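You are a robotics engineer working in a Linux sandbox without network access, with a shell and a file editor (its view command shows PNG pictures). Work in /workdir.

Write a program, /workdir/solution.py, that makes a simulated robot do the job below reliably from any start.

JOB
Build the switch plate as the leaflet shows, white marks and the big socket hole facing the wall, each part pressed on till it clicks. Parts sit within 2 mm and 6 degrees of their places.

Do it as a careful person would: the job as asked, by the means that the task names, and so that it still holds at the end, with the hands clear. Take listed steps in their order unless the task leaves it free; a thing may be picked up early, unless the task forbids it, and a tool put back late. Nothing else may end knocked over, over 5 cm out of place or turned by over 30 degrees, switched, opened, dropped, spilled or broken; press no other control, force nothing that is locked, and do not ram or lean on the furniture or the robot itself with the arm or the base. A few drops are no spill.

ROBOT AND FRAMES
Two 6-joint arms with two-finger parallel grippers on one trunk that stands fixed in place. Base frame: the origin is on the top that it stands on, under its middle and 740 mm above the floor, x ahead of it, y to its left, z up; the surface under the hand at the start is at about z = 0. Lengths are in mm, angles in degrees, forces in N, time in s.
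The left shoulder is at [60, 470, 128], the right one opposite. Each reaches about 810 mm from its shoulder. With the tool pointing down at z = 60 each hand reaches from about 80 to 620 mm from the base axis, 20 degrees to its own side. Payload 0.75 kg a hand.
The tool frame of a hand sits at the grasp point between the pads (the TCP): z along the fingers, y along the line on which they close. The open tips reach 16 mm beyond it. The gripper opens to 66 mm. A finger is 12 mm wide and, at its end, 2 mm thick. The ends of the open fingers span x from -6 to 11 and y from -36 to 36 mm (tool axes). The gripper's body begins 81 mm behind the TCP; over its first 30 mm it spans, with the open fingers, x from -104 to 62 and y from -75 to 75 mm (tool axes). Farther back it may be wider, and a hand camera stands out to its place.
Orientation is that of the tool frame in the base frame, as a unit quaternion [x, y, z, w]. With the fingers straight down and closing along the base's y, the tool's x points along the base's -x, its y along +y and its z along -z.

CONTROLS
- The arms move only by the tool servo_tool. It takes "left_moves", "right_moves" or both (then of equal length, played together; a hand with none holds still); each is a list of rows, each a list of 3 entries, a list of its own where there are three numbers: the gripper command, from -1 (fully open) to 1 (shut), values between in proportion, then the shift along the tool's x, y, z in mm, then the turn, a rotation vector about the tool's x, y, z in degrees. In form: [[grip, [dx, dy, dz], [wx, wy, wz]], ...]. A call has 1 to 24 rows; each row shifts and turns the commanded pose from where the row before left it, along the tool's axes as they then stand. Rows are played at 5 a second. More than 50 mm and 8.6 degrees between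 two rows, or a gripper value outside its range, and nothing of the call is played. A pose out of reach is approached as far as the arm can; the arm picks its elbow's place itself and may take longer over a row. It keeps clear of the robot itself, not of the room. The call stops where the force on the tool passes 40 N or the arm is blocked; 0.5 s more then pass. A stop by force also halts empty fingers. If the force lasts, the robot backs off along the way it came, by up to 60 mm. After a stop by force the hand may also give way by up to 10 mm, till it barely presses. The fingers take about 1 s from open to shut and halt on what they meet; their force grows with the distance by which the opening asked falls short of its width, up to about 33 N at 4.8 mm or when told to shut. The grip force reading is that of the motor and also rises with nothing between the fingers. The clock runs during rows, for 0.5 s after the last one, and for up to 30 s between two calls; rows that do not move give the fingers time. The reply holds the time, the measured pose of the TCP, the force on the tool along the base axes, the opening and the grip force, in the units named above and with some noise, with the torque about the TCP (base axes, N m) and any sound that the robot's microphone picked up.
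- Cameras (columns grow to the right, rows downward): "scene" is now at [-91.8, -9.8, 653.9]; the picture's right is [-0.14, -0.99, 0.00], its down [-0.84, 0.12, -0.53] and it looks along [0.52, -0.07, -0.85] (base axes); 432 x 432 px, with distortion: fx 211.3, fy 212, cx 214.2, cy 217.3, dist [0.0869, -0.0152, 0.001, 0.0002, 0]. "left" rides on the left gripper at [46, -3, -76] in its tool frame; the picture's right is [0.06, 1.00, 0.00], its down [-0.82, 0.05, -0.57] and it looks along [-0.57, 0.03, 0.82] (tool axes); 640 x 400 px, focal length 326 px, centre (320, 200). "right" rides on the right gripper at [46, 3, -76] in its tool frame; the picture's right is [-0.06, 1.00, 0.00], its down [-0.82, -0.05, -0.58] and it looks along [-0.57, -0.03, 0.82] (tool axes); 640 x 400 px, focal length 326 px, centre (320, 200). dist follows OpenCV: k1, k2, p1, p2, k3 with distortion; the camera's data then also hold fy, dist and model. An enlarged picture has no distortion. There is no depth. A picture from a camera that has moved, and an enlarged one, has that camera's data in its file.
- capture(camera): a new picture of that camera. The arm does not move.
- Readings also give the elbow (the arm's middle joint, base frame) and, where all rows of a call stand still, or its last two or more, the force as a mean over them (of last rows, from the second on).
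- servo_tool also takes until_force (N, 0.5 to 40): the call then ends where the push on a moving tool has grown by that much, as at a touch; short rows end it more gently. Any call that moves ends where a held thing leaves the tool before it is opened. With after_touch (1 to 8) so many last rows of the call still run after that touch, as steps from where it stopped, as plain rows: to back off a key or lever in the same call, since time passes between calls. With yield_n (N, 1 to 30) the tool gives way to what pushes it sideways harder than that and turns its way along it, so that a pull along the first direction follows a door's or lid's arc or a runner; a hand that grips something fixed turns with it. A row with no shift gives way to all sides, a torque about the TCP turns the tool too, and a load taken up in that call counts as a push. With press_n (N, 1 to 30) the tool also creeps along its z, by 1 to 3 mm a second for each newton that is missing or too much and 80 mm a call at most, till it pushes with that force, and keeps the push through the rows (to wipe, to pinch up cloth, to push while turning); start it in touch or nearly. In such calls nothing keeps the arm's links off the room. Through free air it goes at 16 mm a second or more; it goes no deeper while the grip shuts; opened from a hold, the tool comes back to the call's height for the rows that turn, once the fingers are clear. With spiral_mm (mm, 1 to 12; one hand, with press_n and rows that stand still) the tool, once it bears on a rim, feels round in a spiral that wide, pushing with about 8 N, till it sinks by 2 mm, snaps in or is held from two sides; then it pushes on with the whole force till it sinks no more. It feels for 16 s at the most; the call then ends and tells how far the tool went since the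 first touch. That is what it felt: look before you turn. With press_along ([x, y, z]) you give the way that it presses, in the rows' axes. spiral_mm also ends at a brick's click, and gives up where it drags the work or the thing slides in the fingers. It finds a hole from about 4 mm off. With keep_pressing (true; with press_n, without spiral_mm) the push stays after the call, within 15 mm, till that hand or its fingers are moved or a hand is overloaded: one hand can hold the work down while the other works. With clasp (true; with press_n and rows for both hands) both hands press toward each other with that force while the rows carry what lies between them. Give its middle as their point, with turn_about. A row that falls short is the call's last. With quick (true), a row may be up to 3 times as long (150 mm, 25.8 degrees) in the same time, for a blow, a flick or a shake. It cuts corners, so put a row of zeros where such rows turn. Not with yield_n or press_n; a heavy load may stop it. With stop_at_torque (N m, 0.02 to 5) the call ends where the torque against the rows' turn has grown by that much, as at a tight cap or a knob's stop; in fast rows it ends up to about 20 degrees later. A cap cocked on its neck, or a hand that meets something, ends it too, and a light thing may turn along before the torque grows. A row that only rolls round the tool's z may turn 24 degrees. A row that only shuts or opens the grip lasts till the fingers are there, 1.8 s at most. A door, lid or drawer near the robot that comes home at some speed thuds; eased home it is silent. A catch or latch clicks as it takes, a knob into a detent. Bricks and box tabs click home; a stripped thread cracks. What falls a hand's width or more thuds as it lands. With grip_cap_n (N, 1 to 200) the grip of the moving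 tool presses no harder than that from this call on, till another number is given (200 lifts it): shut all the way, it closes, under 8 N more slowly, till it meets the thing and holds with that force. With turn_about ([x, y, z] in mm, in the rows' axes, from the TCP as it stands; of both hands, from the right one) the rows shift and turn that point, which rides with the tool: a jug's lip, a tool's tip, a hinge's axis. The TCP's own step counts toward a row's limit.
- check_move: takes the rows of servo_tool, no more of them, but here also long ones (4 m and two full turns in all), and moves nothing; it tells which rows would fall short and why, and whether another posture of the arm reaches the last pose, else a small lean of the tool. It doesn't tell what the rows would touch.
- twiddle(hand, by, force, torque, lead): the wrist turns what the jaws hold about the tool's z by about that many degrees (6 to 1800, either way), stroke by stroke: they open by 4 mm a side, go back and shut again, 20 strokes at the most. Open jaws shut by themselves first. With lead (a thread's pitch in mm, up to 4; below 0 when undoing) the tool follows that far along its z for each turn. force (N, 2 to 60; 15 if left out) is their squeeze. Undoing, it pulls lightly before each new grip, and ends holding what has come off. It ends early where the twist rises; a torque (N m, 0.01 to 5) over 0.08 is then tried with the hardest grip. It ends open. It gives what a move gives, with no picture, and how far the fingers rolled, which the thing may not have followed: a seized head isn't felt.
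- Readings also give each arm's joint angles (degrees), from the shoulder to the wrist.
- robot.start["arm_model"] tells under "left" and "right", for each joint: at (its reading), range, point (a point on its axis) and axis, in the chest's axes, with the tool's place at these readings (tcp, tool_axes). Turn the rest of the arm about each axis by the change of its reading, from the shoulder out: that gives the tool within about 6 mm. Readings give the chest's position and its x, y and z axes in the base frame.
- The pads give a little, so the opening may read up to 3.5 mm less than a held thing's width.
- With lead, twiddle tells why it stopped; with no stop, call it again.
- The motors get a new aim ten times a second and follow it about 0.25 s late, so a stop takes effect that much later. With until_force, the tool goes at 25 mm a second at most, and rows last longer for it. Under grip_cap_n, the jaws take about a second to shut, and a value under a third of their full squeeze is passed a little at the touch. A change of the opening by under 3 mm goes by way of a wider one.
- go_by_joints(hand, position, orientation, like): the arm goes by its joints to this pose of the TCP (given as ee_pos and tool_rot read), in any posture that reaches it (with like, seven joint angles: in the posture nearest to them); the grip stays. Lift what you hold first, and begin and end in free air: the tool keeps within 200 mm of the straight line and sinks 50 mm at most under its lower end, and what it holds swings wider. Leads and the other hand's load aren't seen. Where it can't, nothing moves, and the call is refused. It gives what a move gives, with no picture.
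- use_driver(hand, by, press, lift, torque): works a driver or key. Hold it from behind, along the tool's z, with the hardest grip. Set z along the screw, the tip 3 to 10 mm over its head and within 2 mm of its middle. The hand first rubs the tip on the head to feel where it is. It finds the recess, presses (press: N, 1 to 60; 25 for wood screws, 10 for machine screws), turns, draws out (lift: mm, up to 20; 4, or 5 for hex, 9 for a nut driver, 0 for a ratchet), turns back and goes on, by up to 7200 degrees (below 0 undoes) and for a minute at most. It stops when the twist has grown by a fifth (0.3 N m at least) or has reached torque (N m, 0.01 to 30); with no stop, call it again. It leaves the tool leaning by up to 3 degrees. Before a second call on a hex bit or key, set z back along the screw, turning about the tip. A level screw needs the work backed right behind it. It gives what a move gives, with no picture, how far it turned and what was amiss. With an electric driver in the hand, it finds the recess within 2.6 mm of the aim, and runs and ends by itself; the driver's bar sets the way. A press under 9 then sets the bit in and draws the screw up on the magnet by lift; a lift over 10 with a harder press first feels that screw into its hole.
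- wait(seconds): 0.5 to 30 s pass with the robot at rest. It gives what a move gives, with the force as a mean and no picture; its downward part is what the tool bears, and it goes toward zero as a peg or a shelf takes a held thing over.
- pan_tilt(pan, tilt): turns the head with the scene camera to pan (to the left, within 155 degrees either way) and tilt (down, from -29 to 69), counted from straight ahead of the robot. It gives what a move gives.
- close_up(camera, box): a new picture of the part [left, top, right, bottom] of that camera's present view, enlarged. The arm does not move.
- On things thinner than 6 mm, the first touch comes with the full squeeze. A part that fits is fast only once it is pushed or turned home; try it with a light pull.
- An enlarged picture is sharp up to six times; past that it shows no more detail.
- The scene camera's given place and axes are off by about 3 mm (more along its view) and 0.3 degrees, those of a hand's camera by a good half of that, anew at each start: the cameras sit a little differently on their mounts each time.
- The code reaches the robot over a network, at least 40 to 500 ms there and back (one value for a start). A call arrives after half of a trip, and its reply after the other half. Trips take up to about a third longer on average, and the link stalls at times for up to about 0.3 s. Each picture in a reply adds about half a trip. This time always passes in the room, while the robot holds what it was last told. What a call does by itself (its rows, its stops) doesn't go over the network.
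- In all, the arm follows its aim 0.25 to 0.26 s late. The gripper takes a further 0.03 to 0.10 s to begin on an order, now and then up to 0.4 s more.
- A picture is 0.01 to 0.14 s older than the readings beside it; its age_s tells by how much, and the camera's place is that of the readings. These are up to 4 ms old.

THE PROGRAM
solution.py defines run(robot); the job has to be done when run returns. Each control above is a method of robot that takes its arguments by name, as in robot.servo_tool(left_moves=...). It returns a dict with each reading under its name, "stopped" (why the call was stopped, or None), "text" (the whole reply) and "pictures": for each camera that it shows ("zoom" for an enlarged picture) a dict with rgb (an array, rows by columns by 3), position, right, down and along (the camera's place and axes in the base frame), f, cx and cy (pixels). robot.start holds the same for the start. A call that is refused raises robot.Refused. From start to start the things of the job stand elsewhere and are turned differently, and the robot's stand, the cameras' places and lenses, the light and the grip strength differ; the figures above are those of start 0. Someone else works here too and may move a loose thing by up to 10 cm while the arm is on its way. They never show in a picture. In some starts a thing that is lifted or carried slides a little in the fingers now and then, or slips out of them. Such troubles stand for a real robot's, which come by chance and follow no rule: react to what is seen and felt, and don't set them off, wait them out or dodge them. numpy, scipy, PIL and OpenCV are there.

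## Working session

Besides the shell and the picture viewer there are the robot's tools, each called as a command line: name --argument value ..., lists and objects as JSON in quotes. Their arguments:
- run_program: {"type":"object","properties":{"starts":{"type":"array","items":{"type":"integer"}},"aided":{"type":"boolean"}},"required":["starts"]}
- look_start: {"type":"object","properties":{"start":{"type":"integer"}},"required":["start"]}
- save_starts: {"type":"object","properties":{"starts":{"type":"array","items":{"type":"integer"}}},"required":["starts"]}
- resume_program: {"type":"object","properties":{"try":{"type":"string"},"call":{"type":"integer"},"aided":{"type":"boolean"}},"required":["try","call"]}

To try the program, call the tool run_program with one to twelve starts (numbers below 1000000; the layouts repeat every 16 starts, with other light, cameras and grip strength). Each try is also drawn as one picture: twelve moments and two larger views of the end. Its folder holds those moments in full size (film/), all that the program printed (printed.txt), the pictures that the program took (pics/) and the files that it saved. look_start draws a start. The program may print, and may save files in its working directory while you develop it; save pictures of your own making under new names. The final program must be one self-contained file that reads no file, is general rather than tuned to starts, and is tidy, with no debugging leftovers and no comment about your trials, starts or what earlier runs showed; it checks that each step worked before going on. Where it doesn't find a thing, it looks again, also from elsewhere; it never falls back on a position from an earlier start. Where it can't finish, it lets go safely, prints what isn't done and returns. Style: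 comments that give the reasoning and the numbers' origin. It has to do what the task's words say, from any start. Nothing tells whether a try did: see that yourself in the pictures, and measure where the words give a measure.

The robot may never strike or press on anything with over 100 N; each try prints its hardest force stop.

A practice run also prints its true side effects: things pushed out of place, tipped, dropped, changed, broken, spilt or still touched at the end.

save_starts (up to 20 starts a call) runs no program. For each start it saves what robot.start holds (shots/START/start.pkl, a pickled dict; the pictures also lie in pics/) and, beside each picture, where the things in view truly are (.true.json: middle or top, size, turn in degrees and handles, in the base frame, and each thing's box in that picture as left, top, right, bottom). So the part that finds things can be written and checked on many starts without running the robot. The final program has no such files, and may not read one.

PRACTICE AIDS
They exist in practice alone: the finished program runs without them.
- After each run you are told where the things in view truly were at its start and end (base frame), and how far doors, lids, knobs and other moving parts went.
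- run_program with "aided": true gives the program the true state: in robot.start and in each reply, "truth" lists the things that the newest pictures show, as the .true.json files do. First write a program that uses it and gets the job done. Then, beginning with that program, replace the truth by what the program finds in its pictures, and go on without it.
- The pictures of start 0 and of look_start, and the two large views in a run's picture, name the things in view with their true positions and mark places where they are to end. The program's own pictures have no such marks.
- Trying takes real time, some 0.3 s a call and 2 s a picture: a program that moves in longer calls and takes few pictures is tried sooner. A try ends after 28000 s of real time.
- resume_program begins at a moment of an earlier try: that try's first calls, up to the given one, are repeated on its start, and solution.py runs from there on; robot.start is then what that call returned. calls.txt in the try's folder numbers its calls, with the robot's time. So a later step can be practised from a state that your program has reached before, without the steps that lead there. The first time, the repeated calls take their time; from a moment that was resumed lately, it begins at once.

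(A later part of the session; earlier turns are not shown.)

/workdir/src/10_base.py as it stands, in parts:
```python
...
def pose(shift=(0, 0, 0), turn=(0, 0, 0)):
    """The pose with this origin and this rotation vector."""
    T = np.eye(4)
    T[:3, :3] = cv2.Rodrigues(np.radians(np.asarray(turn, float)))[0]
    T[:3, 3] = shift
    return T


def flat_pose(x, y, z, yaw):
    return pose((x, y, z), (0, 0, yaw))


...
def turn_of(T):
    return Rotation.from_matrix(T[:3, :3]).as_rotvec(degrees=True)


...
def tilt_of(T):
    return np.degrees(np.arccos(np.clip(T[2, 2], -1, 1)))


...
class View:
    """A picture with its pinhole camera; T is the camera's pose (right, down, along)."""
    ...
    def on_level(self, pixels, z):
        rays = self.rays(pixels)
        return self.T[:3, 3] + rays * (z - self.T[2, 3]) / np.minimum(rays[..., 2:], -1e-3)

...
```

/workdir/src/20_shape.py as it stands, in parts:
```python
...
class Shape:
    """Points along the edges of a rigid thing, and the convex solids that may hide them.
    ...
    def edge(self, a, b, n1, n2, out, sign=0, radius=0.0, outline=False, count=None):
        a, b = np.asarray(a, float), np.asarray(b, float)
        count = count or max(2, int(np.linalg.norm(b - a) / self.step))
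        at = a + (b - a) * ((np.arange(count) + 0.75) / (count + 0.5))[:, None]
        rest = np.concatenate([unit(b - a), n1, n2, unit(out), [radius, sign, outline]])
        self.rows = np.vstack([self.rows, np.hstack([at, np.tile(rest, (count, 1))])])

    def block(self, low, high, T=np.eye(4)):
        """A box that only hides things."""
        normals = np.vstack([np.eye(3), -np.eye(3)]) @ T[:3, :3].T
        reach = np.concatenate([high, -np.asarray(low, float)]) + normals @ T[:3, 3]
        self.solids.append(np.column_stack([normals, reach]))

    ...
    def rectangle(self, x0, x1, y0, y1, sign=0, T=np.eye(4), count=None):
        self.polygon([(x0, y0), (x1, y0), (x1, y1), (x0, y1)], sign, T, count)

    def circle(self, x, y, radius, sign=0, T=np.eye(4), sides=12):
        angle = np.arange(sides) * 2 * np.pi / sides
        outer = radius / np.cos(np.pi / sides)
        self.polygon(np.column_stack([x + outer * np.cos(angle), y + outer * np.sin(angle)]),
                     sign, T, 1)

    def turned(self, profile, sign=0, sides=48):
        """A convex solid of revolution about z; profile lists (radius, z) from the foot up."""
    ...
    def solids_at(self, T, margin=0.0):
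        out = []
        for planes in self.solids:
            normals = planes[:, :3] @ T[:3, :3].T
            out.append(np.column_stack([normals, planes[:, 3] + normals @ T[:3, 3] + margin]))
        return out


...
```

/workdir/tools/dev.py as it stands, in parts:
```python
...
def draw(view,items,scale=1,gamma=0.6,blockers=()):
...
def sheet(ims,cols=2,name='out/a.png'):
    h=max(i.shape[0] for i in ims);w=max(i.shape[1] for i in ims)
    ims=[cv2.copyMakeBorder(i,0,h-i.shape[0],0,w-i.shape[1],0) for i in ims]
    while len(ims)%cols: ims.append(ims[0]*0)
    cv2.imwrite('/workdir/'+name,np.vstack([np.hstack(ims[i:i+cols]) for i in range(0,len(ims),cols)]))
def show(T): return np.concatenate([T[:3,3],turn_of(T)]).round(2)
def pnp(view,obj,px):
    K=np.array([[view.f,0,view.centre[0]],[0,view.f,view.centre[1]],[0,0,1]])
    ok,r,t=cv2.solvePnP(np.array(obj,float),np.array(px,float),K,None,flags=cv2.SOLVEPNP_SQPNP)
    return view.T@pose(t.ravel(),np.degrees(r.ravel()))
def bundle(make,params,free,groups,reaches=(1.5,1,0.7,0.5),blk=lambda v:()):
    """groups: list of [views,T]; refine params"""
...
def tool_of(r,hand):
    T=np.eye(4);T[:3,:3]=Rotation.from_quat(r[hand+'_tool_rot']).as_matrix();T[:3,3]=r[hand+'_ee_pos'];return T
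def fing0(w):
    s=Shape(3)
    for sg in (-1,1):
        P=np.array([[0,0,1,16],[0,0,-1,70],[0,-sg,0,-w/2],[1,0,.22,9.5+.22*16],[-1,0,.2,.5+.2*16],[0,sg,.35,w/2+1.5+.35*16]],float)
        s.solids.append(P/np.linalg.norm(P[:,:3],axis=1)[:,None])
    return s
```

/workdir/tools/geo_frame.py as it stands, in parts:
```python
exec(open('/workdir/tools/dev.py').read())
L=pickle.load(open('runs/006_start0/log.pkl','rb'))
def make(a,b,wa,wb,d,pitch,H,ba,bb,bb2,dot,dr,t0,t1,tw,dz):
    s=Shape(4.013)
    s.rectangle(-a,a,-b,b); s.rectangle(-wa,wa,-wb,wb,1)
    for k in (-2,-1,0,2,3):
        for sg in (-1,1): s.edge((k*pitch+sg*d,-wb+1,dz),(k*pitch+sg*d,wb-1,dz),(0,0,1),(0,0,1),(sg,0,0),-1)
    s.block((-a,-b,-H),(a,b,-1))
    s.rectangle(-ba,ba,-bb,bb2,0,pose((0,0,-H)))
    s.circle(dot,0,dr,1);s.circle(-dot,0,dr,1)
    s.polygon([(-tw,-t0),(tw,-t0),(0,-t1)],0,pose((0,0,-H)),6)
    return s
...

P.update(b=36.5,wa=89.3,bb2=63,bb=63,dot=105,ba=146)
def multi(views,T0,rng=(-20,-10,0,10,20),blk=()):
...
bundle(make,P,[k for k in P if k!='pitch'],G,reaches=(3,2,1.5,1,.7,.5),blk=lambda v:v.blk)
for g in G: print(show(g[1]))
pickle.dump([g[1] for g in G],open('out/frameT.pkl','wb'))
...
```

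View /workdir/out/a.png

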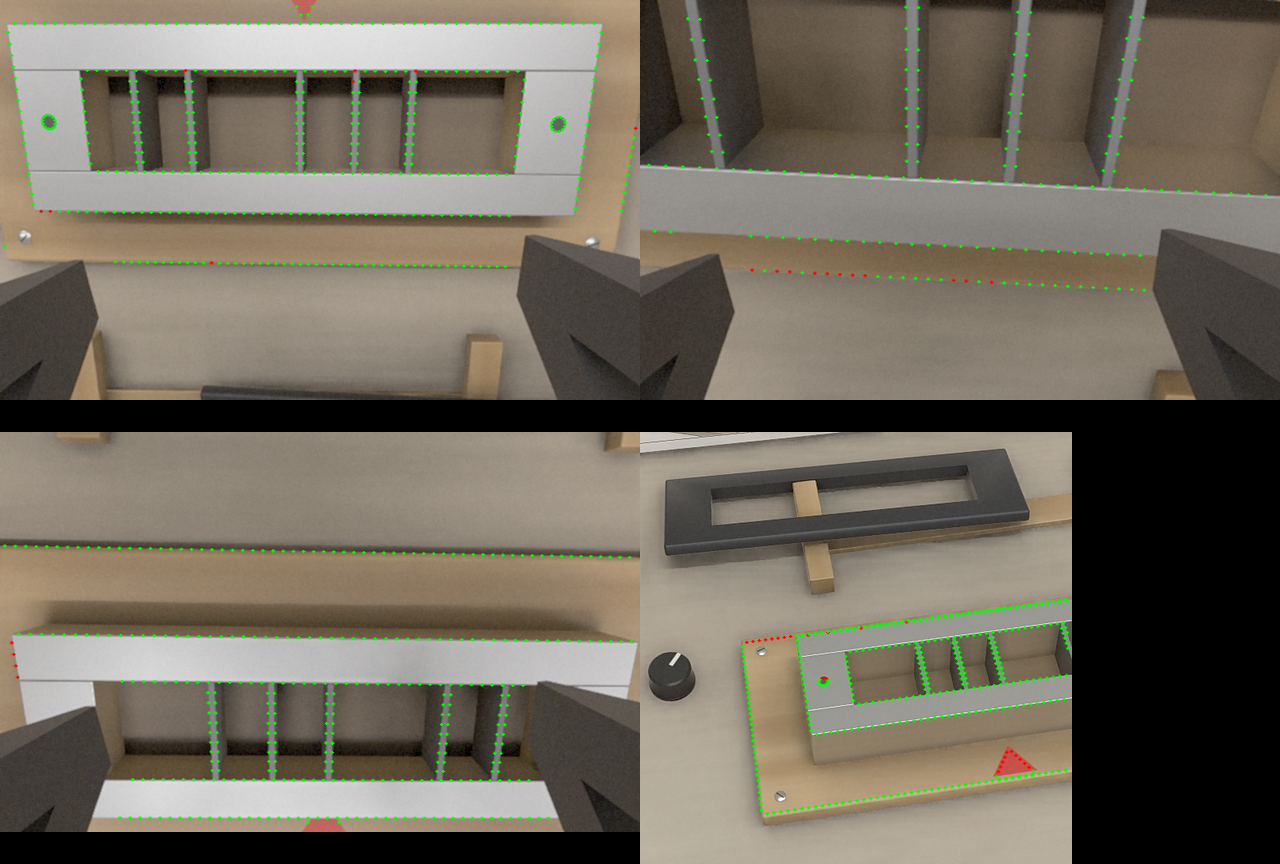

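```bash
cd /workdir && python3 - <<'E'
s=open('tools/geo_frame.py').read()
s=s.replace("    s.rectangle(-ba,ba,-bb,bb2,0,pose((0,0,-H)))\n","    if BOARD: s.box((-ba,-bb,-H-bb2),(ba,bb,-H),1.5)\n").replace("def make","BOARD=0\ndef make")
s=s.replace("P.update(b=36.5,wa=89.3,bb2=63,bb=63,dot=105,ba=146)","P.update(b=36,wa=88.8,wb=19.4,bb2=12,bb=65,dot=104.3,ba=150,H=30,t0=63,t1=43,tw=12)")
s=s.replace("for g in G: print(show","BOARD=1\nbundle(make,P,['ba','bb','bb2'],G,reaches=(3,2,1.5,1),blk=lambda v:v.blk)\nfor g in G: print(show")
open('tools/geo_frame.py','w').write(s)
E
python3 tools/geo_frame.py | tail -12
cat > tools/geo_parts.py <<'E'
exec(open('/workdir/tools/dev.py').read())
L=pickle.load(open('runs/006_start0/log.pkl','rb'))
def px(pts,col,row): return [(639-(x-640*col),399-(y-400*row)) for x,y in pts]
def sock(ha,hb,z0,z1,ba,bb,r,rb,pa,y1,r1,y2,x2,r2,zt,w):
    s=Shape(2.013); s.box((-ha,-hb,z0),(ha,hb,z1),r); s.box((-ba,-bb,0),(ba,bb,z0+2),rb)
    t=pose((0,0,zt))
    s.rectangle(-pa,pa,-pa,pa,-1,t)
    for x,y,rr in ((0,y1,r1),(x2,y2,r2),(-x2,y2,r2)): s.circle(x,y,rr,-1,t);s.circle(x,y,rr-w,1,t)
    return s
P=dict(ha=22,hb=22,z0=24,z1=34,ba=20.5,bb=19,r=.7,rb=.7,pa=20,y1=10,r1=4.6,y2=-8.5,x2=9.5,r2=3.7,zt=34.4,w=.7)
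G=[[[View(L[1][3])],None],[[View(L[3][3])],None]]
G[0][1]=pnp(G[0][0][0],[(22,-22,34),(22,22,34),(-22,22,34),(-22,-22,34),(20.5,-19,0),(20.5,19,0)],px([(166,134),(492,134),(461,22),(197,22),(193,359),(463,356)],0,0))
G[1][1]=pnp(G[1][0][0],[(22,-22,34),(22,22,34),(-22,-22,34),(0,10,34),(20.5,-19,0),(20.5,19,0)],px([(930,322),(1194,162),(773,79),(1038,84),(944,395),(1141,272)],1,0))
bundle(sock,P,[k for k in P if k not in('hb','rb')],G,(2,1.5,1,.5,.3))
ims=[draw(g[0][0],[(sock(**P),g[1])]) for g in G]; print([show(g[1]) for g in G])
def sw(ha,hb,z0,z1,ba,bb,r,rb,ra,rl,zt,ang,ma,m0,m1):
    s=Shape(2.013); s.box((-ha,-hb,z0),(ha,hb,z1),r); s.box((-ba,-bb,0),(ba,bb,z0+2),rb)
    t=pose((0,0,zt),(ang,0,0))
    s.box((-ra,-rl,-4),(ra,rl,0),.7,0,t)
    s.rectangle(-ma,ma,m0,m1,-1,t@pose((0,0,.15)),5)
    return s
P=dict(ha=11,hb=22,z0=24,z1=34,ba=9.5,bb=19,r=.7,rb=.7,ra=9.5,rl=20,zt=36,ang=2,ma=6,m0=12,m1=17)
G=[[[View(L[i][3])],None] for i in (7,9,11)]
G[0][1]=pnp(G[0][0][0],[(11,22,34),(-11,22,34),(-11,-22,34),(11,-22,34),(9.5,19,0),(-9.5,19,0)],px([(891,513),(1049,507),(1015,412),(885,418),(910,742),(1047,738)],1,1))
G[1][1]=pnp(G[1][0][0],[(11,-22,34),(11,22,34),(-11,22,34),(-11,-22,34),(9.5,-19,0),(9.5,19,0)],px([(181,897),(456,897),(445,862),(186,862),(203,1098),(433,1098)],0,2))
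G[2][1]=pnp(G[2][0][0],[(11,-22,34),(11,22,34),(-11,22,34),(-11,-22,34)],px([(795,1060),(1155,1066),(1154,890),(804,882)],1,2)); G[2][1][:3,:3]=G[1][1][:3,:3]
bundle(sw,P,[k for k in P if k not in('hb','rb','r')],G,(1.5,1,.5,.3))
ims+=[draw(g[0][0],[(sw(**P),g[1])]) for g in G[:2]]; print([show(g[1]) for g in G])
def knob(r0,z0,r1,z1,r2,z2,ma,m0,m1):
    s=Shape(2.013); s.turned([(r0,0),(r0,z0)],1); s.turned([(r1,z0),(r1,z1),(r2,z2)],1)
    s.rectangle(-ma,ma,m0,m1,-1,pose((0,0,z2+.1)),4); return s
P=dict(r0=13.75,z0=1.5,r1=13,z1=14.5,r2=11.7,z2=16,ma=1,m0=2,m1=11.5)
v=View(L[5][3]);T=pnp(v,[(0,11.5,16),(0,2,16),(13*.98,13*-.2,14.5),(-13*.98,13*.2,14.5),(13.7*.98,13.7*-.2,1),(-13.7*.98,13.7*.2,1),(-13.7*.2,-13.7*.98,0)],px([(287,487),(309,519),(415,538),(212,538),(423,630),(206,632),(315,692)],0,1))
G=[[[v],T]]
bundle(knob,P,[k for k in P if k not in('z2','z0')],G,(1.5,1,.5,.3)); ims.append(draw(v,[(knob(**P),G[0][1])])); print(show(G[0][1]))
def reg(ha,hb,x0,x1,y0,y1,r,r2,z):
    s=Shape(2.013); s.box((-ha,-hb,24),(ha,hb,34),.7); s.rectangle(x0,x1,y0,y1,-1,pose((0,0,34.2)),4)
    s.turned([(r,34),(r,z-1),(r2,z)],-1,24); return s
P=dict(ha=22,hb=22,x0=-20.5,x1=-14.5,y0=16,y1=21,r=3,r2=2,z=46)
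v=View(L[18][3]);T=pnp(v,[(-22,22,34),(22,22,34),(22,-22,34),(-22,-22,34),(0,0,46)],px([(487,1237),(477,1586),(129,1569),(160,1220),(314,1397)],0,3))
G=[[[v],T]]
bundle(reg,P,['ha','x0','x1','y0','y1','r'],G,(1.5,1,.5,.3)); ims.append(draw(v,[(reg(**P),G[0][1])])); print(show(G[0][1]))
v.T=inv(G[0][1])@v.T; print('digits',v.on_level(px([(453,1404),(378,1528),(235,1521),(175,1390),(253,1272)],0,3),34))
sheet(ims)
def cover(a,b,h,r,wa,wb):
    s=Shape(4.013); s.box((-a,-b,0),(a,b,h),r,1); s.solids=[]
    for sg in (-1,1):
        t=pose(turn=(0,0,90-90*sg))
        s.block((wa,-b+r,0),(a-r,b-r,h),t); s.block((-a+r,wb,0),(a-r,b-r,h),t)
        for z,n in ((0,-1),(h,1)):
            s.edge((sg*wa,-wb,z),(sg*wa,wb,z),(-sg,0,0),(0,0,n),(-sg,0,n),1,0,True)
            s.edge((-wa,sg*wb,z),(wa,sg*wb,z),(0,-sg,0),(0,0,n),(0,-sg,n),1,0,True)
    return s
P=dict(a=122.5,b=42,h=9,r=2.5,wa=90.5,wb=22.5)
G=[]
for idx in ((21,22),(23,24),(16,13,14)):
    vs=[View(L[i][3]) for i in idx]
    for v in vs: v.blk=fing0(66).solids_at(tool_of(L[idx[0]][2],'right'),2) if idx[0]>16 else ()
    T0=pose((511,-81,15),(0,14,0))@flat_pose(0,0,-4.5,-92)
    if idx[0]>16: T0=pose(T0[:3,3],(0,3,-4))@pose(turn=turn_of(T0))
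    fs=[Fit(vs[:1],cover(**P),pose((dx,dy,0))@T0,[15]*3+[3]*3,[8,5,3,2],vs[0].blk) for dx in (-20,-10,0,10) for dy in (-10,0,10)]
    f=max(fs,key=lambda f:f.share); print(f.share); G.append([vs,f.T])
bundle(cover,P,['b','h','r','wa','wb'],G,(3,2,1,.5),blk=lambda v:v.blk); print([(show(g[1]@pose((0,0,4.5))),tilt_of(g[1])) for g in G])
E
python3 tools/geo_parts.py
```

```text
a=115.91(0.03) b=36.01(0.01) wa=88.83(0.02) wb=19.36(0.01) d=1.26(0.01) H=33.02(0.07) ba=150.00(10.00) bb=65.00(10.00) bb2=12.00(10.00) dot=104.28(0.04) dr=2.70(0.02) t0=60.91(0.04) t1=41.22(0.09) tw=13.24(0.06) dz=0.10(0.04) rms 0.49
ba=149.42(0.03) bb=64.72(0.01) bb2=13.67(0.07) rms 0.58
[ 333.12 -146.99   50.25   -0.7     2.61  -93.67]
[ 330.28 -153.35   43.23   -0.67    4.65  -94.86]
[ 335.21 -149.05   48.29   -0.22    3.53  -95.3 ]
[ 336.33 -145.1    49.34    0.02    3.34  -95.23]
[ 344.38 -140.78   58.29   -0.14    4.57  -94.85]
[ 334.39 -146.35   48.39   -0.26    4.39  -94.71]
[ 328.67 -141.15   47.76    0.37    3.2   -94.56]
[ 333.15 -139.42   50.92    0.18    3.22  -94.51]
[ 330.29 -146.4    49.73   -0.73    3.2   -94.54]
[ 342.58 -148.21   47.16    0.23    0.23  -90.32]
ha=22.01(0.03) z0=24.02(0.10) z1=34.93(0.06) ba=20.51(0.06) bb=18.79(0.04) r=0.91(0.20) pa=19.82(0.04) y1=10.32(0.03) r1=4.67(0.02) y2=-8.75(0.02) x2=9.41(0.03) r2=3.74(0.02) zt=35.13(0.07) w=0.79(0.02) rms 0.23
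[array([490.17, 137.73,  -5.38,   2.08,   0.87, 157.18]), array([501.82, 107.26,   4.23,  -3.65,   3.26, 155.88])]
ha=10.72(0.02) z0=23.61(0.05) z1=34.52(0.11) ba=9.55(0.02) bb=18.90(0.03) ra=9.55(0.02) rl=19.91(0.04) zt=36.41(0.06) ang=2.07(0.11) ma=5.97(0.03) m0=11.78(0.05) m1=16.44(0.06) rms 0.35
[array([323.12, 248.26,  -2.63,  -2.03,   5.37,  69.26]), array([321.32, 257.12,  13.73,   1.8 ,   4.81,  69.85]), array([338.05, 249.62,  -1.91,   9.  ,  11.09,  71.35])]
r0=13.85(0.15) r1=13.11(0.13) z1=13.53(0.17) r2=11.39(0.21) ma=1.16(0.04) m0=1.74(0.26) m1=11.83(0.25) rms 0.36
[ 382.77   39.42   16.25   -3.46   -3.62 -122.44]
ha=22.00(0.02) x0=-19.59(0.05) x1=-13.27(0.05) y0=15.24(0.05) y1=20.59(0.05) r=2.99(0.02) rms 0.08
[ 255.04 -362.32    1.63    0.36    2.29 -121.12]
digits [[ -0.03  18.09  34.  ]
 [ 15.55   9.05  34.  ]
 [ 15.52  -9.02  34.  ]
 [ -0.05 -17.91  34.  ]
 [-15.6   -8.95  34.  ]]
0.9348837209302325
0.6468401486988847
0.9097744360902256
b=43.17(0.08) h=9.55(0.10) r=6.77(0.24) wa=91.13(0.06) wb=22.65(0.06) rms 0.4
[(array([508.88, -82.12,  10.75,  -8.28,  13.53, -95.71]), np.float64(14.067837420403668)), (array([526.24, -87.36,  23.04,  -6.54,  12.04, -96.55]), np.float64(12.129658115667937)), (array([510.57, -80.17,  20.21,  -9.72,  10.78, -91.67]), np.float64(13.004304753229706))]
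```

View /workdir/out/a.png

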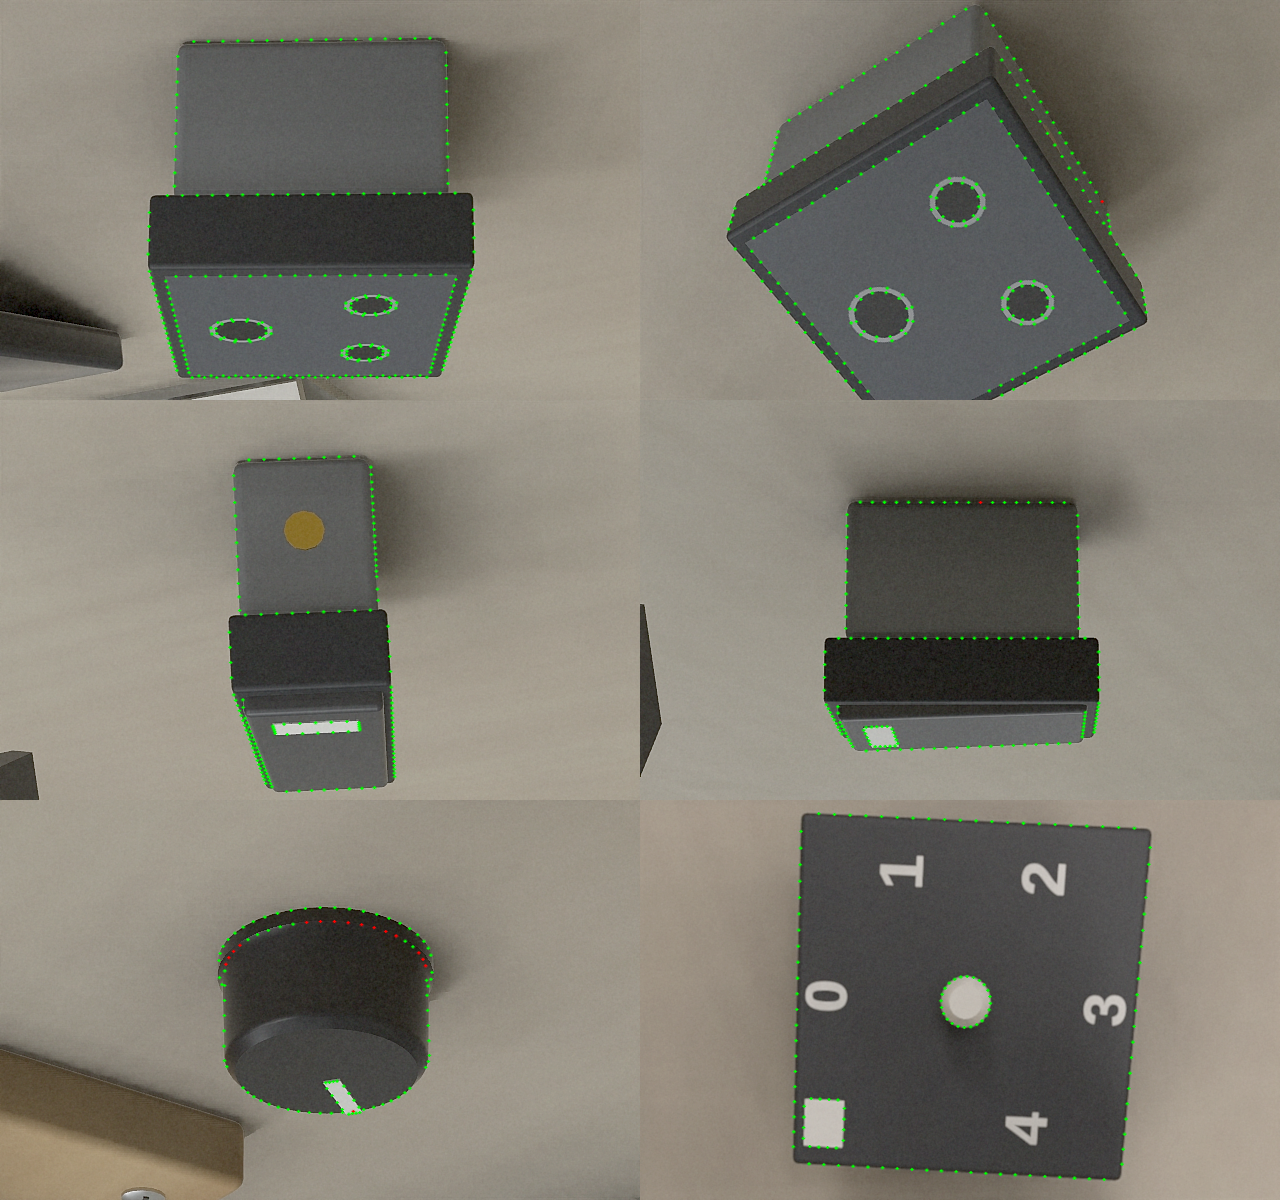

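```bash
cd /workdir
cat > /tmp/exp.py <<'E'
import pickle
def tool_of(r,hand):
    T=np.eye(4);T[:3,:3]=Rotation.from_quat(r[hand+'_tool_rot']).as_matrix();T[:3,3]=r[hand+'_ee_pos'];return T
def ori(yaw,tilt,p=(0,0,0)): return pose(p,(0,0,yaw))@pose(turn=(0,180-tilt,0))
def run(robot):
    log=[]
    def go(hand,T): return robot.go_by_joints(hand=hand,position=list(T[:3,3]),orientation=list(Rotation.from_matrix(T[:3,:3]).as_quat()))
    def snap(tag,hand,r,cmd=None):
        p=robot.capture(camera=hand)['pictures'][hand]; log.append((tag,hand,r,p,cmd))
    def view(hand,X,yaw,tilt,dist):
        a=np.radians(19)
        T=ori(yaw,tilt,X)@pose(-np.array([46-dist*np.sin(a),0,-76+dist*np.cos(a)]))
        try: go(hand,T)
        except robot.Refused as e: return 0
        snap('cal',hand,robot.wait(seconds=1),T); return 1
    rng=np.random.default_rng(0)
    go('right',ori(0,0,[330,-470,280]))
    n=0
    for i in range(200):
        n+=view('left',[325,-130,50],rng.uniform(-140,-20),rng.uniform(0,40),rng.uniform(250,400))
        if n>=14: break
    go('left',ori(0,0,[330,470,280]))
    n=0
    for i in range(200):
        n+=view('right',[335,-146,50],rng.uniform(-100,200),rng.uniform(-20,35),rng.uniform(240,400))
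        if n>=26: break
    go('right',ori(90,0,[335,-146,180]))
    r=go('right',ori(90,0,[335,-146,120])); r=robot.wait(seconds=1); snap('step','right',r,np.zeros(6))
    for ax,st in ((0,1),(1,1),(2,1),(3,.5),(4,.5),(5,.5)):
        for k in [1]*6+[-1]*9+[1]*3 if ax<3 else [1]*3+[-1]*5+[1]*2:
            d=np.zeros(6);d[ax]=k*st
            r=robot.servo_tool(right_moves=[[-1,list(d[:3]),list(d[3:])]]); snap('step','right',r,d)
    for g in (-.6,-.3,0,.3,.6,.9,1):
        r=robot.servo_tool(right_moves=[[g,[0,0,0],[0,0,0]]]); snap('grip','right',r,g)
    print(robot.check_move(right_moves=[[1,[0,0,-100],[0,0,0]],[1,[-500,0,0],[0,0,0]]]))
    print(robot.check_move(right_moves=[[1,[0,0,-100],[0,0,0]]]))
    pickle.dump((robot.start['arm_model'],log),open('log.pkl','wb'))
E
cat src/10_base.py /tmp/exp.py > solution.py
```

```text
(no output)
```

run_program --starts '[0,16]' --aided true

```text
start 0: the program ran to its end; ended at 332 s after 328 calls; force stops 0; side effects: none; picture: runs/007_start0/film.png
truly, at the start (base frame, mm): socket module middle [497.0, 118.0, 18.0], turned 152.0 degrees; red switch module middle [548.0, -449.0, 19.0], turned -82.0 degrees; blue switch module middle [174.0, 5.0, 19.0], turned -71.0 degrees; fan regulator module middle [261.0, -369.0, 23.0], turned -115.0 degrees; black switch module middle [345.0, 262.0, 19.0], turned 69.0 degrees; black switch module middle [398.0, -478.0, 19.0], turned 107.0 degrees; fan knob middle [387.0, 46.0, 8.0], turned -125.0 degrees; cover plate middle [511.0, -81.0, 15.0], turned -92.0 degrees; cover rest middle [488.0, -162.0, 8.0], turned -90.0 degrees; switch plate leaflet middle [682.0, -147.0, 133.0], turned -91.0 degrees; parts bin middle [670.0, 350.0, 63.0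], turned -90.0 degrees
truly, at the end (base frame, mm): socket module middle [497.0, 118.0, 18.0], turned 152.0 degrees; red switch module middle [548.0, -449.0, 19.0], turned -82.0 degrees; blue switch module middle [174.0, 5.0, 19.0], turned -71.0 degrees; fan regulator module middle [261.0, -369.0, 23.0], turned -115.0 degrees; black switch module middle [345.0, 262.0, 19.0], turned 69.0 degrees; black switch module middle [398.0, -478.0, 19.0], turned 107.0 degrees; fan knob middle [387.0, 46.0, 8.0], turned -125.0 degrees; cover plate middle [511.0, -81.0, 15.0], turned -92.0 degrees; cover rest middle [488.0, -162.0, 8.0], turned -90.0 degrees; switch plate leaflet middle [682.0, -147.0, 133.0], turned -91.0 degrees; parts bin middle [670.0, 350.0, 63.0], turned -90.0 degrees
07.0, 'tilt': 0, 'foot_top_z': [0.0, 37.0]}, {'name': 'fan knob', 'centre': [387.0, 46.0, 8.0], 'size': [28.0, 27.0, 16.0], 'yaw': -125.0, 'tilt': 0, 'foot_top_z': [0.0, 16.0]}, {'name': 'cover plate', 'centre': [511.0, -81.0, 15.0], 'size': [245.0, 84.0, 9.0], 'yaw': -92.0, 'tilt': 14, 'foot_top_z': [0.0, 29.0]}, {'name': 'cover rest', 'centre': [488.0, -162.0, 8.0], 'size': [226.0, 90.0, 16.0], 'yaw': -90.0, 'tilt': 0, 'foot_top_z': [0.0, 16.0]}, {'name': 'switch plate leaflet', 'centre': [682.0, -147.0, 133.0], 'size': [420.0, 193.0, 265.0], 'yaw': -91.0, 'tilt': 0, 'foot_top_z': [0.0, 265.0]}, {'name': 'parts bin', 'centre': [670.0, 350.0, 63.0], 'size': [150.0, 235.0, 125.0], 'yaw': -90.0, 'tilt': 0, 'foot_top_z': [0.0, 125.0], 'handles': [[555.0, 350.0, 65.0]]}], 'pictures': {}}
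{'stopped': None, 'text': 'every row is in reach', 'every row is in reach': '', 'truth': [{'name': 'socket module', 'centre': [497.0, 118.0, 18.0], 'size': [44.0, 44.0, 35.0], 'yaw': 152.0, 'tilt': 0, 'foot_top_z': [0.0, 35.0]}, {'name': 'red switch module', 'centre': [548.0, -449.0, 19.0], 'size': [22.0, 44.0, 37.0], 'yaw': -82.0, 'tilt': 0, 'foot_top_z': [0.0, 37.0]}, {'name': 'blue switch module', 'centre': [174.0, 5.0, 19.0], 'size': [22.0, 44.0, 37.0], 'yaw': -71.0, 'tilt': 0, 'foot_top_z': [0.0, 37.0]}, {'name': 'fan regulator module', 'centre': [261.0, -369.0, 23.0], 'size': [44.0, 44.0, 46.0], 'yaw': -115.0, 'tilt': 0, 'foot_top_z': [0.0, 46.0]}, {'name': 'black switch module', 'centre': [345.0, 262.0, 19.0], 'size': [22.0, 44.0, 37.0], 'yaw': 69.0, 'tilt': 0, 'foot_top_z': [0.0, 37.0]}, {'name': 'black switch module', 'centre': [398.0, -478.0, 19.0], 'size': [22.0, 44.0, 37.0], 'yaw': 107.0, 'tilt': 0, 'foot_top_z': [0.0, 37.0]}, {'name': 'fan knob', 'centre': [387.0, 46.0, 8.0], 'size': [28.0, 27.0, 16.0], 'yaw': -125.0, 'tilt': 0, 'foot_top_z': [0.0, 16.0]}, {'name': 'cover plate', 'centre': [511.0, -81.0, 15.0], 'size': [245.0, 84.0, 9.0], 'yaw': -92.0, 'tilt': 14, 'foot_top_z': [0.0, 29.0]}, {'name': 'cover rest', 'centre': [488.0, -162.0, 8.0], 'size': [226.0, 90.0, 16.0], 'yaw': -90.0, 'tilt': 0, 'foot_top_z': [0.0, 16.0]}, {'name': 'switch plate leaflet', 'centre': [682.0, -147.0, 133.0], 'size': [420.0, 193.0, 265.0], 'yaw': -91.0, 'tilt': 0, 'foot_top_z': [0.0, 265.0]}, {'name': 'parts bin', 'centre': [670.0, 350.0, 63.0], 'size': [150.0, 235.0, 125.0], 'yaw': -90.0, 'tilt': 0, 'foot_top_z': [0.0, 125.0], 'handles': [[555.0, 350.0, 65.0]]}], 'pictures': {}}

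start 16: the program ran to its end; ended at 314 s after 328 calls; force stops 0; side effects: none; picture: runs/007_start16/film.png
truly, at the start (base frame, mm): socket module middle [497.0, 118.0, 18.0], turned 152.0 degrees; red switch module middle [548.0, -449.0, 19.0], turned -83.0 degrees; blue switch module middle [174.0, 5.0, 19.0], turned -71.0 degrees; fan regulator module middle [261.0, -369.0, 23.0], turned -115.0 degrees; black switch module middle [345.0, 262.0, 19.0], turned 69.0 degrees; black switch module middle [398.0, -478.0, 19.0], turned 107.0 degrees; fan knob middle [387.0, 46.0, 8.0], turned -125.0 degrees; cover plate middle [511.0, -82.0, 15.0], turned -92.0 degrees; insulating tape middle [670.0, -600.0, 10.0], turned -90.0 degrees; cover rest middle [488.0, -162.0, 8.0], turned -90.0 degrees; parts bin middle [670.0, 350.0, 63.0], turned -90.0 degrees
truly, at the end (base frame, mm): socket module middle [497.0, 118.0, 18.0], turned 152.0 degrees; red switch module middle [548.0, -449.0, 19.0], turned -83.0 degrees; blue switch module middle [174.0, 5.0, 19.0], turned -71.0 degrees; fan regulator module middle [261.0, -369.0, 23.0], turned -115.0 degrees; black switch module middle [345.0, 262.0, 19.0], turned 69.0 degrees; black switch module middle [398.0, -478.0, 19.0], turned 107.0 degrees; fan knob middle [387.0, 46.0, 8.0], turned -125.0 degrees; cover plate middle [511.0, -82.0, 15.0], turned -92.0 degrees; cover rest middle [488.0, -162.0, 8.0], turned -90.0 degrees; switch plate leaflet middle [682.0, -147.0, 133.0], turned -91.0 degrees; parts bin middle [670.0, 350.0, 63.0], turned -90.0 degrees
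07.0, 'tilt': 0, 'foot_top_z': [0.0, 37.0]}, {'name': 'fan knob', 'centre': [387.0, 46.0, 8.0], 'size': [28.0, 27.0, 16.0], 'yaw': -125.0, 'tilt': 0, 'foot_top_z': [0.0, 16.0]}, {'name': 'cover plate', 'centre': [511.0, -82.0, 15.0], 'size': [245.0, 84.0, 9.0], 'yaw': -92.0, 'tilt': 14, 'foot_top_z': [0.0, 29.0]}, {'name': 'cover rest', 'centre': [488.0, -162.0, 8.0], 'size': [226.0, 90.0, 16.0], 'yaw': -90.0, 'tilt': 0, 'foot_top_z': [0.0, 16.0]}, {'name': 'switch plate leaflet', 'centre': [682.0, -147.0, 133.0], 'size': [420.0, 193.0, 265.0], 'yaw': -91.0, 'tilt': 0, 'foot_top_z': [0.0, 265.0]}, {'name': 'parts bin', 'centre': [670.0, 350.0, 63.0], 'size': [150.0, 235.0, 125.0], 'yaw': -90.0, 'tilt': 0, 'foot_top_z': [0.0, 125.0], 'handles': [[556.0, 350.0, 65.0]]}], 'pictures': {}}
{'stopped': None, 'text': 'every row is in reach', 'every row is in reach': '', 'truth': [{'name': 'socket module', 'centre': [497.0, 118.0, 18.0], 'size': [44.0, 44.0, 35.0], 'yaw': 152.0, 'tilt': 0, 'foot_top_z': [0.0, 35.0]}, {'name': 'red switch module', 'centre': [548.0, -449.0, 19.0], 'size': [22.0, 44.0, 37.0], 'yaw': -83.0, 'tilt': 0, 'foot_top_z': [0.0, 37.0]}, {'name': 'blue switch module', 'centre': [174.0, 5.0, 19.0], 'size': [22.0, 44.0, 37.0], 'yaw': -71.0, 'tilt': 0, 'foot_top_z': [0.0, 37.0]}, {'name': 'fan regulator module', 'centre': [261.0, -369.0, 23.0], 'size': [44.0, 44.0, 46.0], 'yaw': -115.0, 'tilt': 0, 'foot_top_z': [0.0, 46.0]}, {'name': 'black switch module', 'centre': [345.0, 262.0, 19.0], 'size': [22.0, 44.0, 37.0], 'yaw': 69.0, 'tilt': 0, 'foot_top_z': [0.0, 37.0]}, {'name': 'black switch module', 'centre': [398.0, -478.0, 19.0], 'size': [22.0, 44.0, 37.0], 'yaw': 107.0, 'tilt': 0, 'foot_top_z': [0.0, 37.0]}, {'name': 'fan knob', 'centre': [387.0, 46.0, 8.0], 'size':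 [28.0, 27.0, 16.0], 'yaw': -125.0, 'tilt': 0, 'foot_top_z': [0.0, 16.0]}, {'name': 'cover plate', 'centre': [511.0, -82.0, 15.0], 'size': [245.0, 84.0, 9.0], 'yaw': -92.0, 'tilt': 14, 'foot_top_z': [0.0, 29.0]}, {'name': 'cover rest', 'centre': [488.0, -162.0, 8.0], 'size': [226.0, 90.0, 16.0], 'yaw': -90.0, 'tilt': 0, 'foot_top_z': [0.0, 16.0]}, {'name': 'switch plate leaflet', 'centre': [682.0, -147.0, 133.0], 'size': [420.0, 193.0, 265.0], 'yaw': -91.0, 'tilt': 0, 'foot_top_z': [0.0, 265.0]}, {'name': 'parts bin', 'centre': [670.0, 350.0, 63.0], 'size': [150.0, 235.0, 125.0], 'yaw': -90.0, 'tilt': 0, 'foot_top_z': [0.0, 125.0], 'handles': [[556.0, 350.0, 65.0]]}], 'pictures': {}}
```

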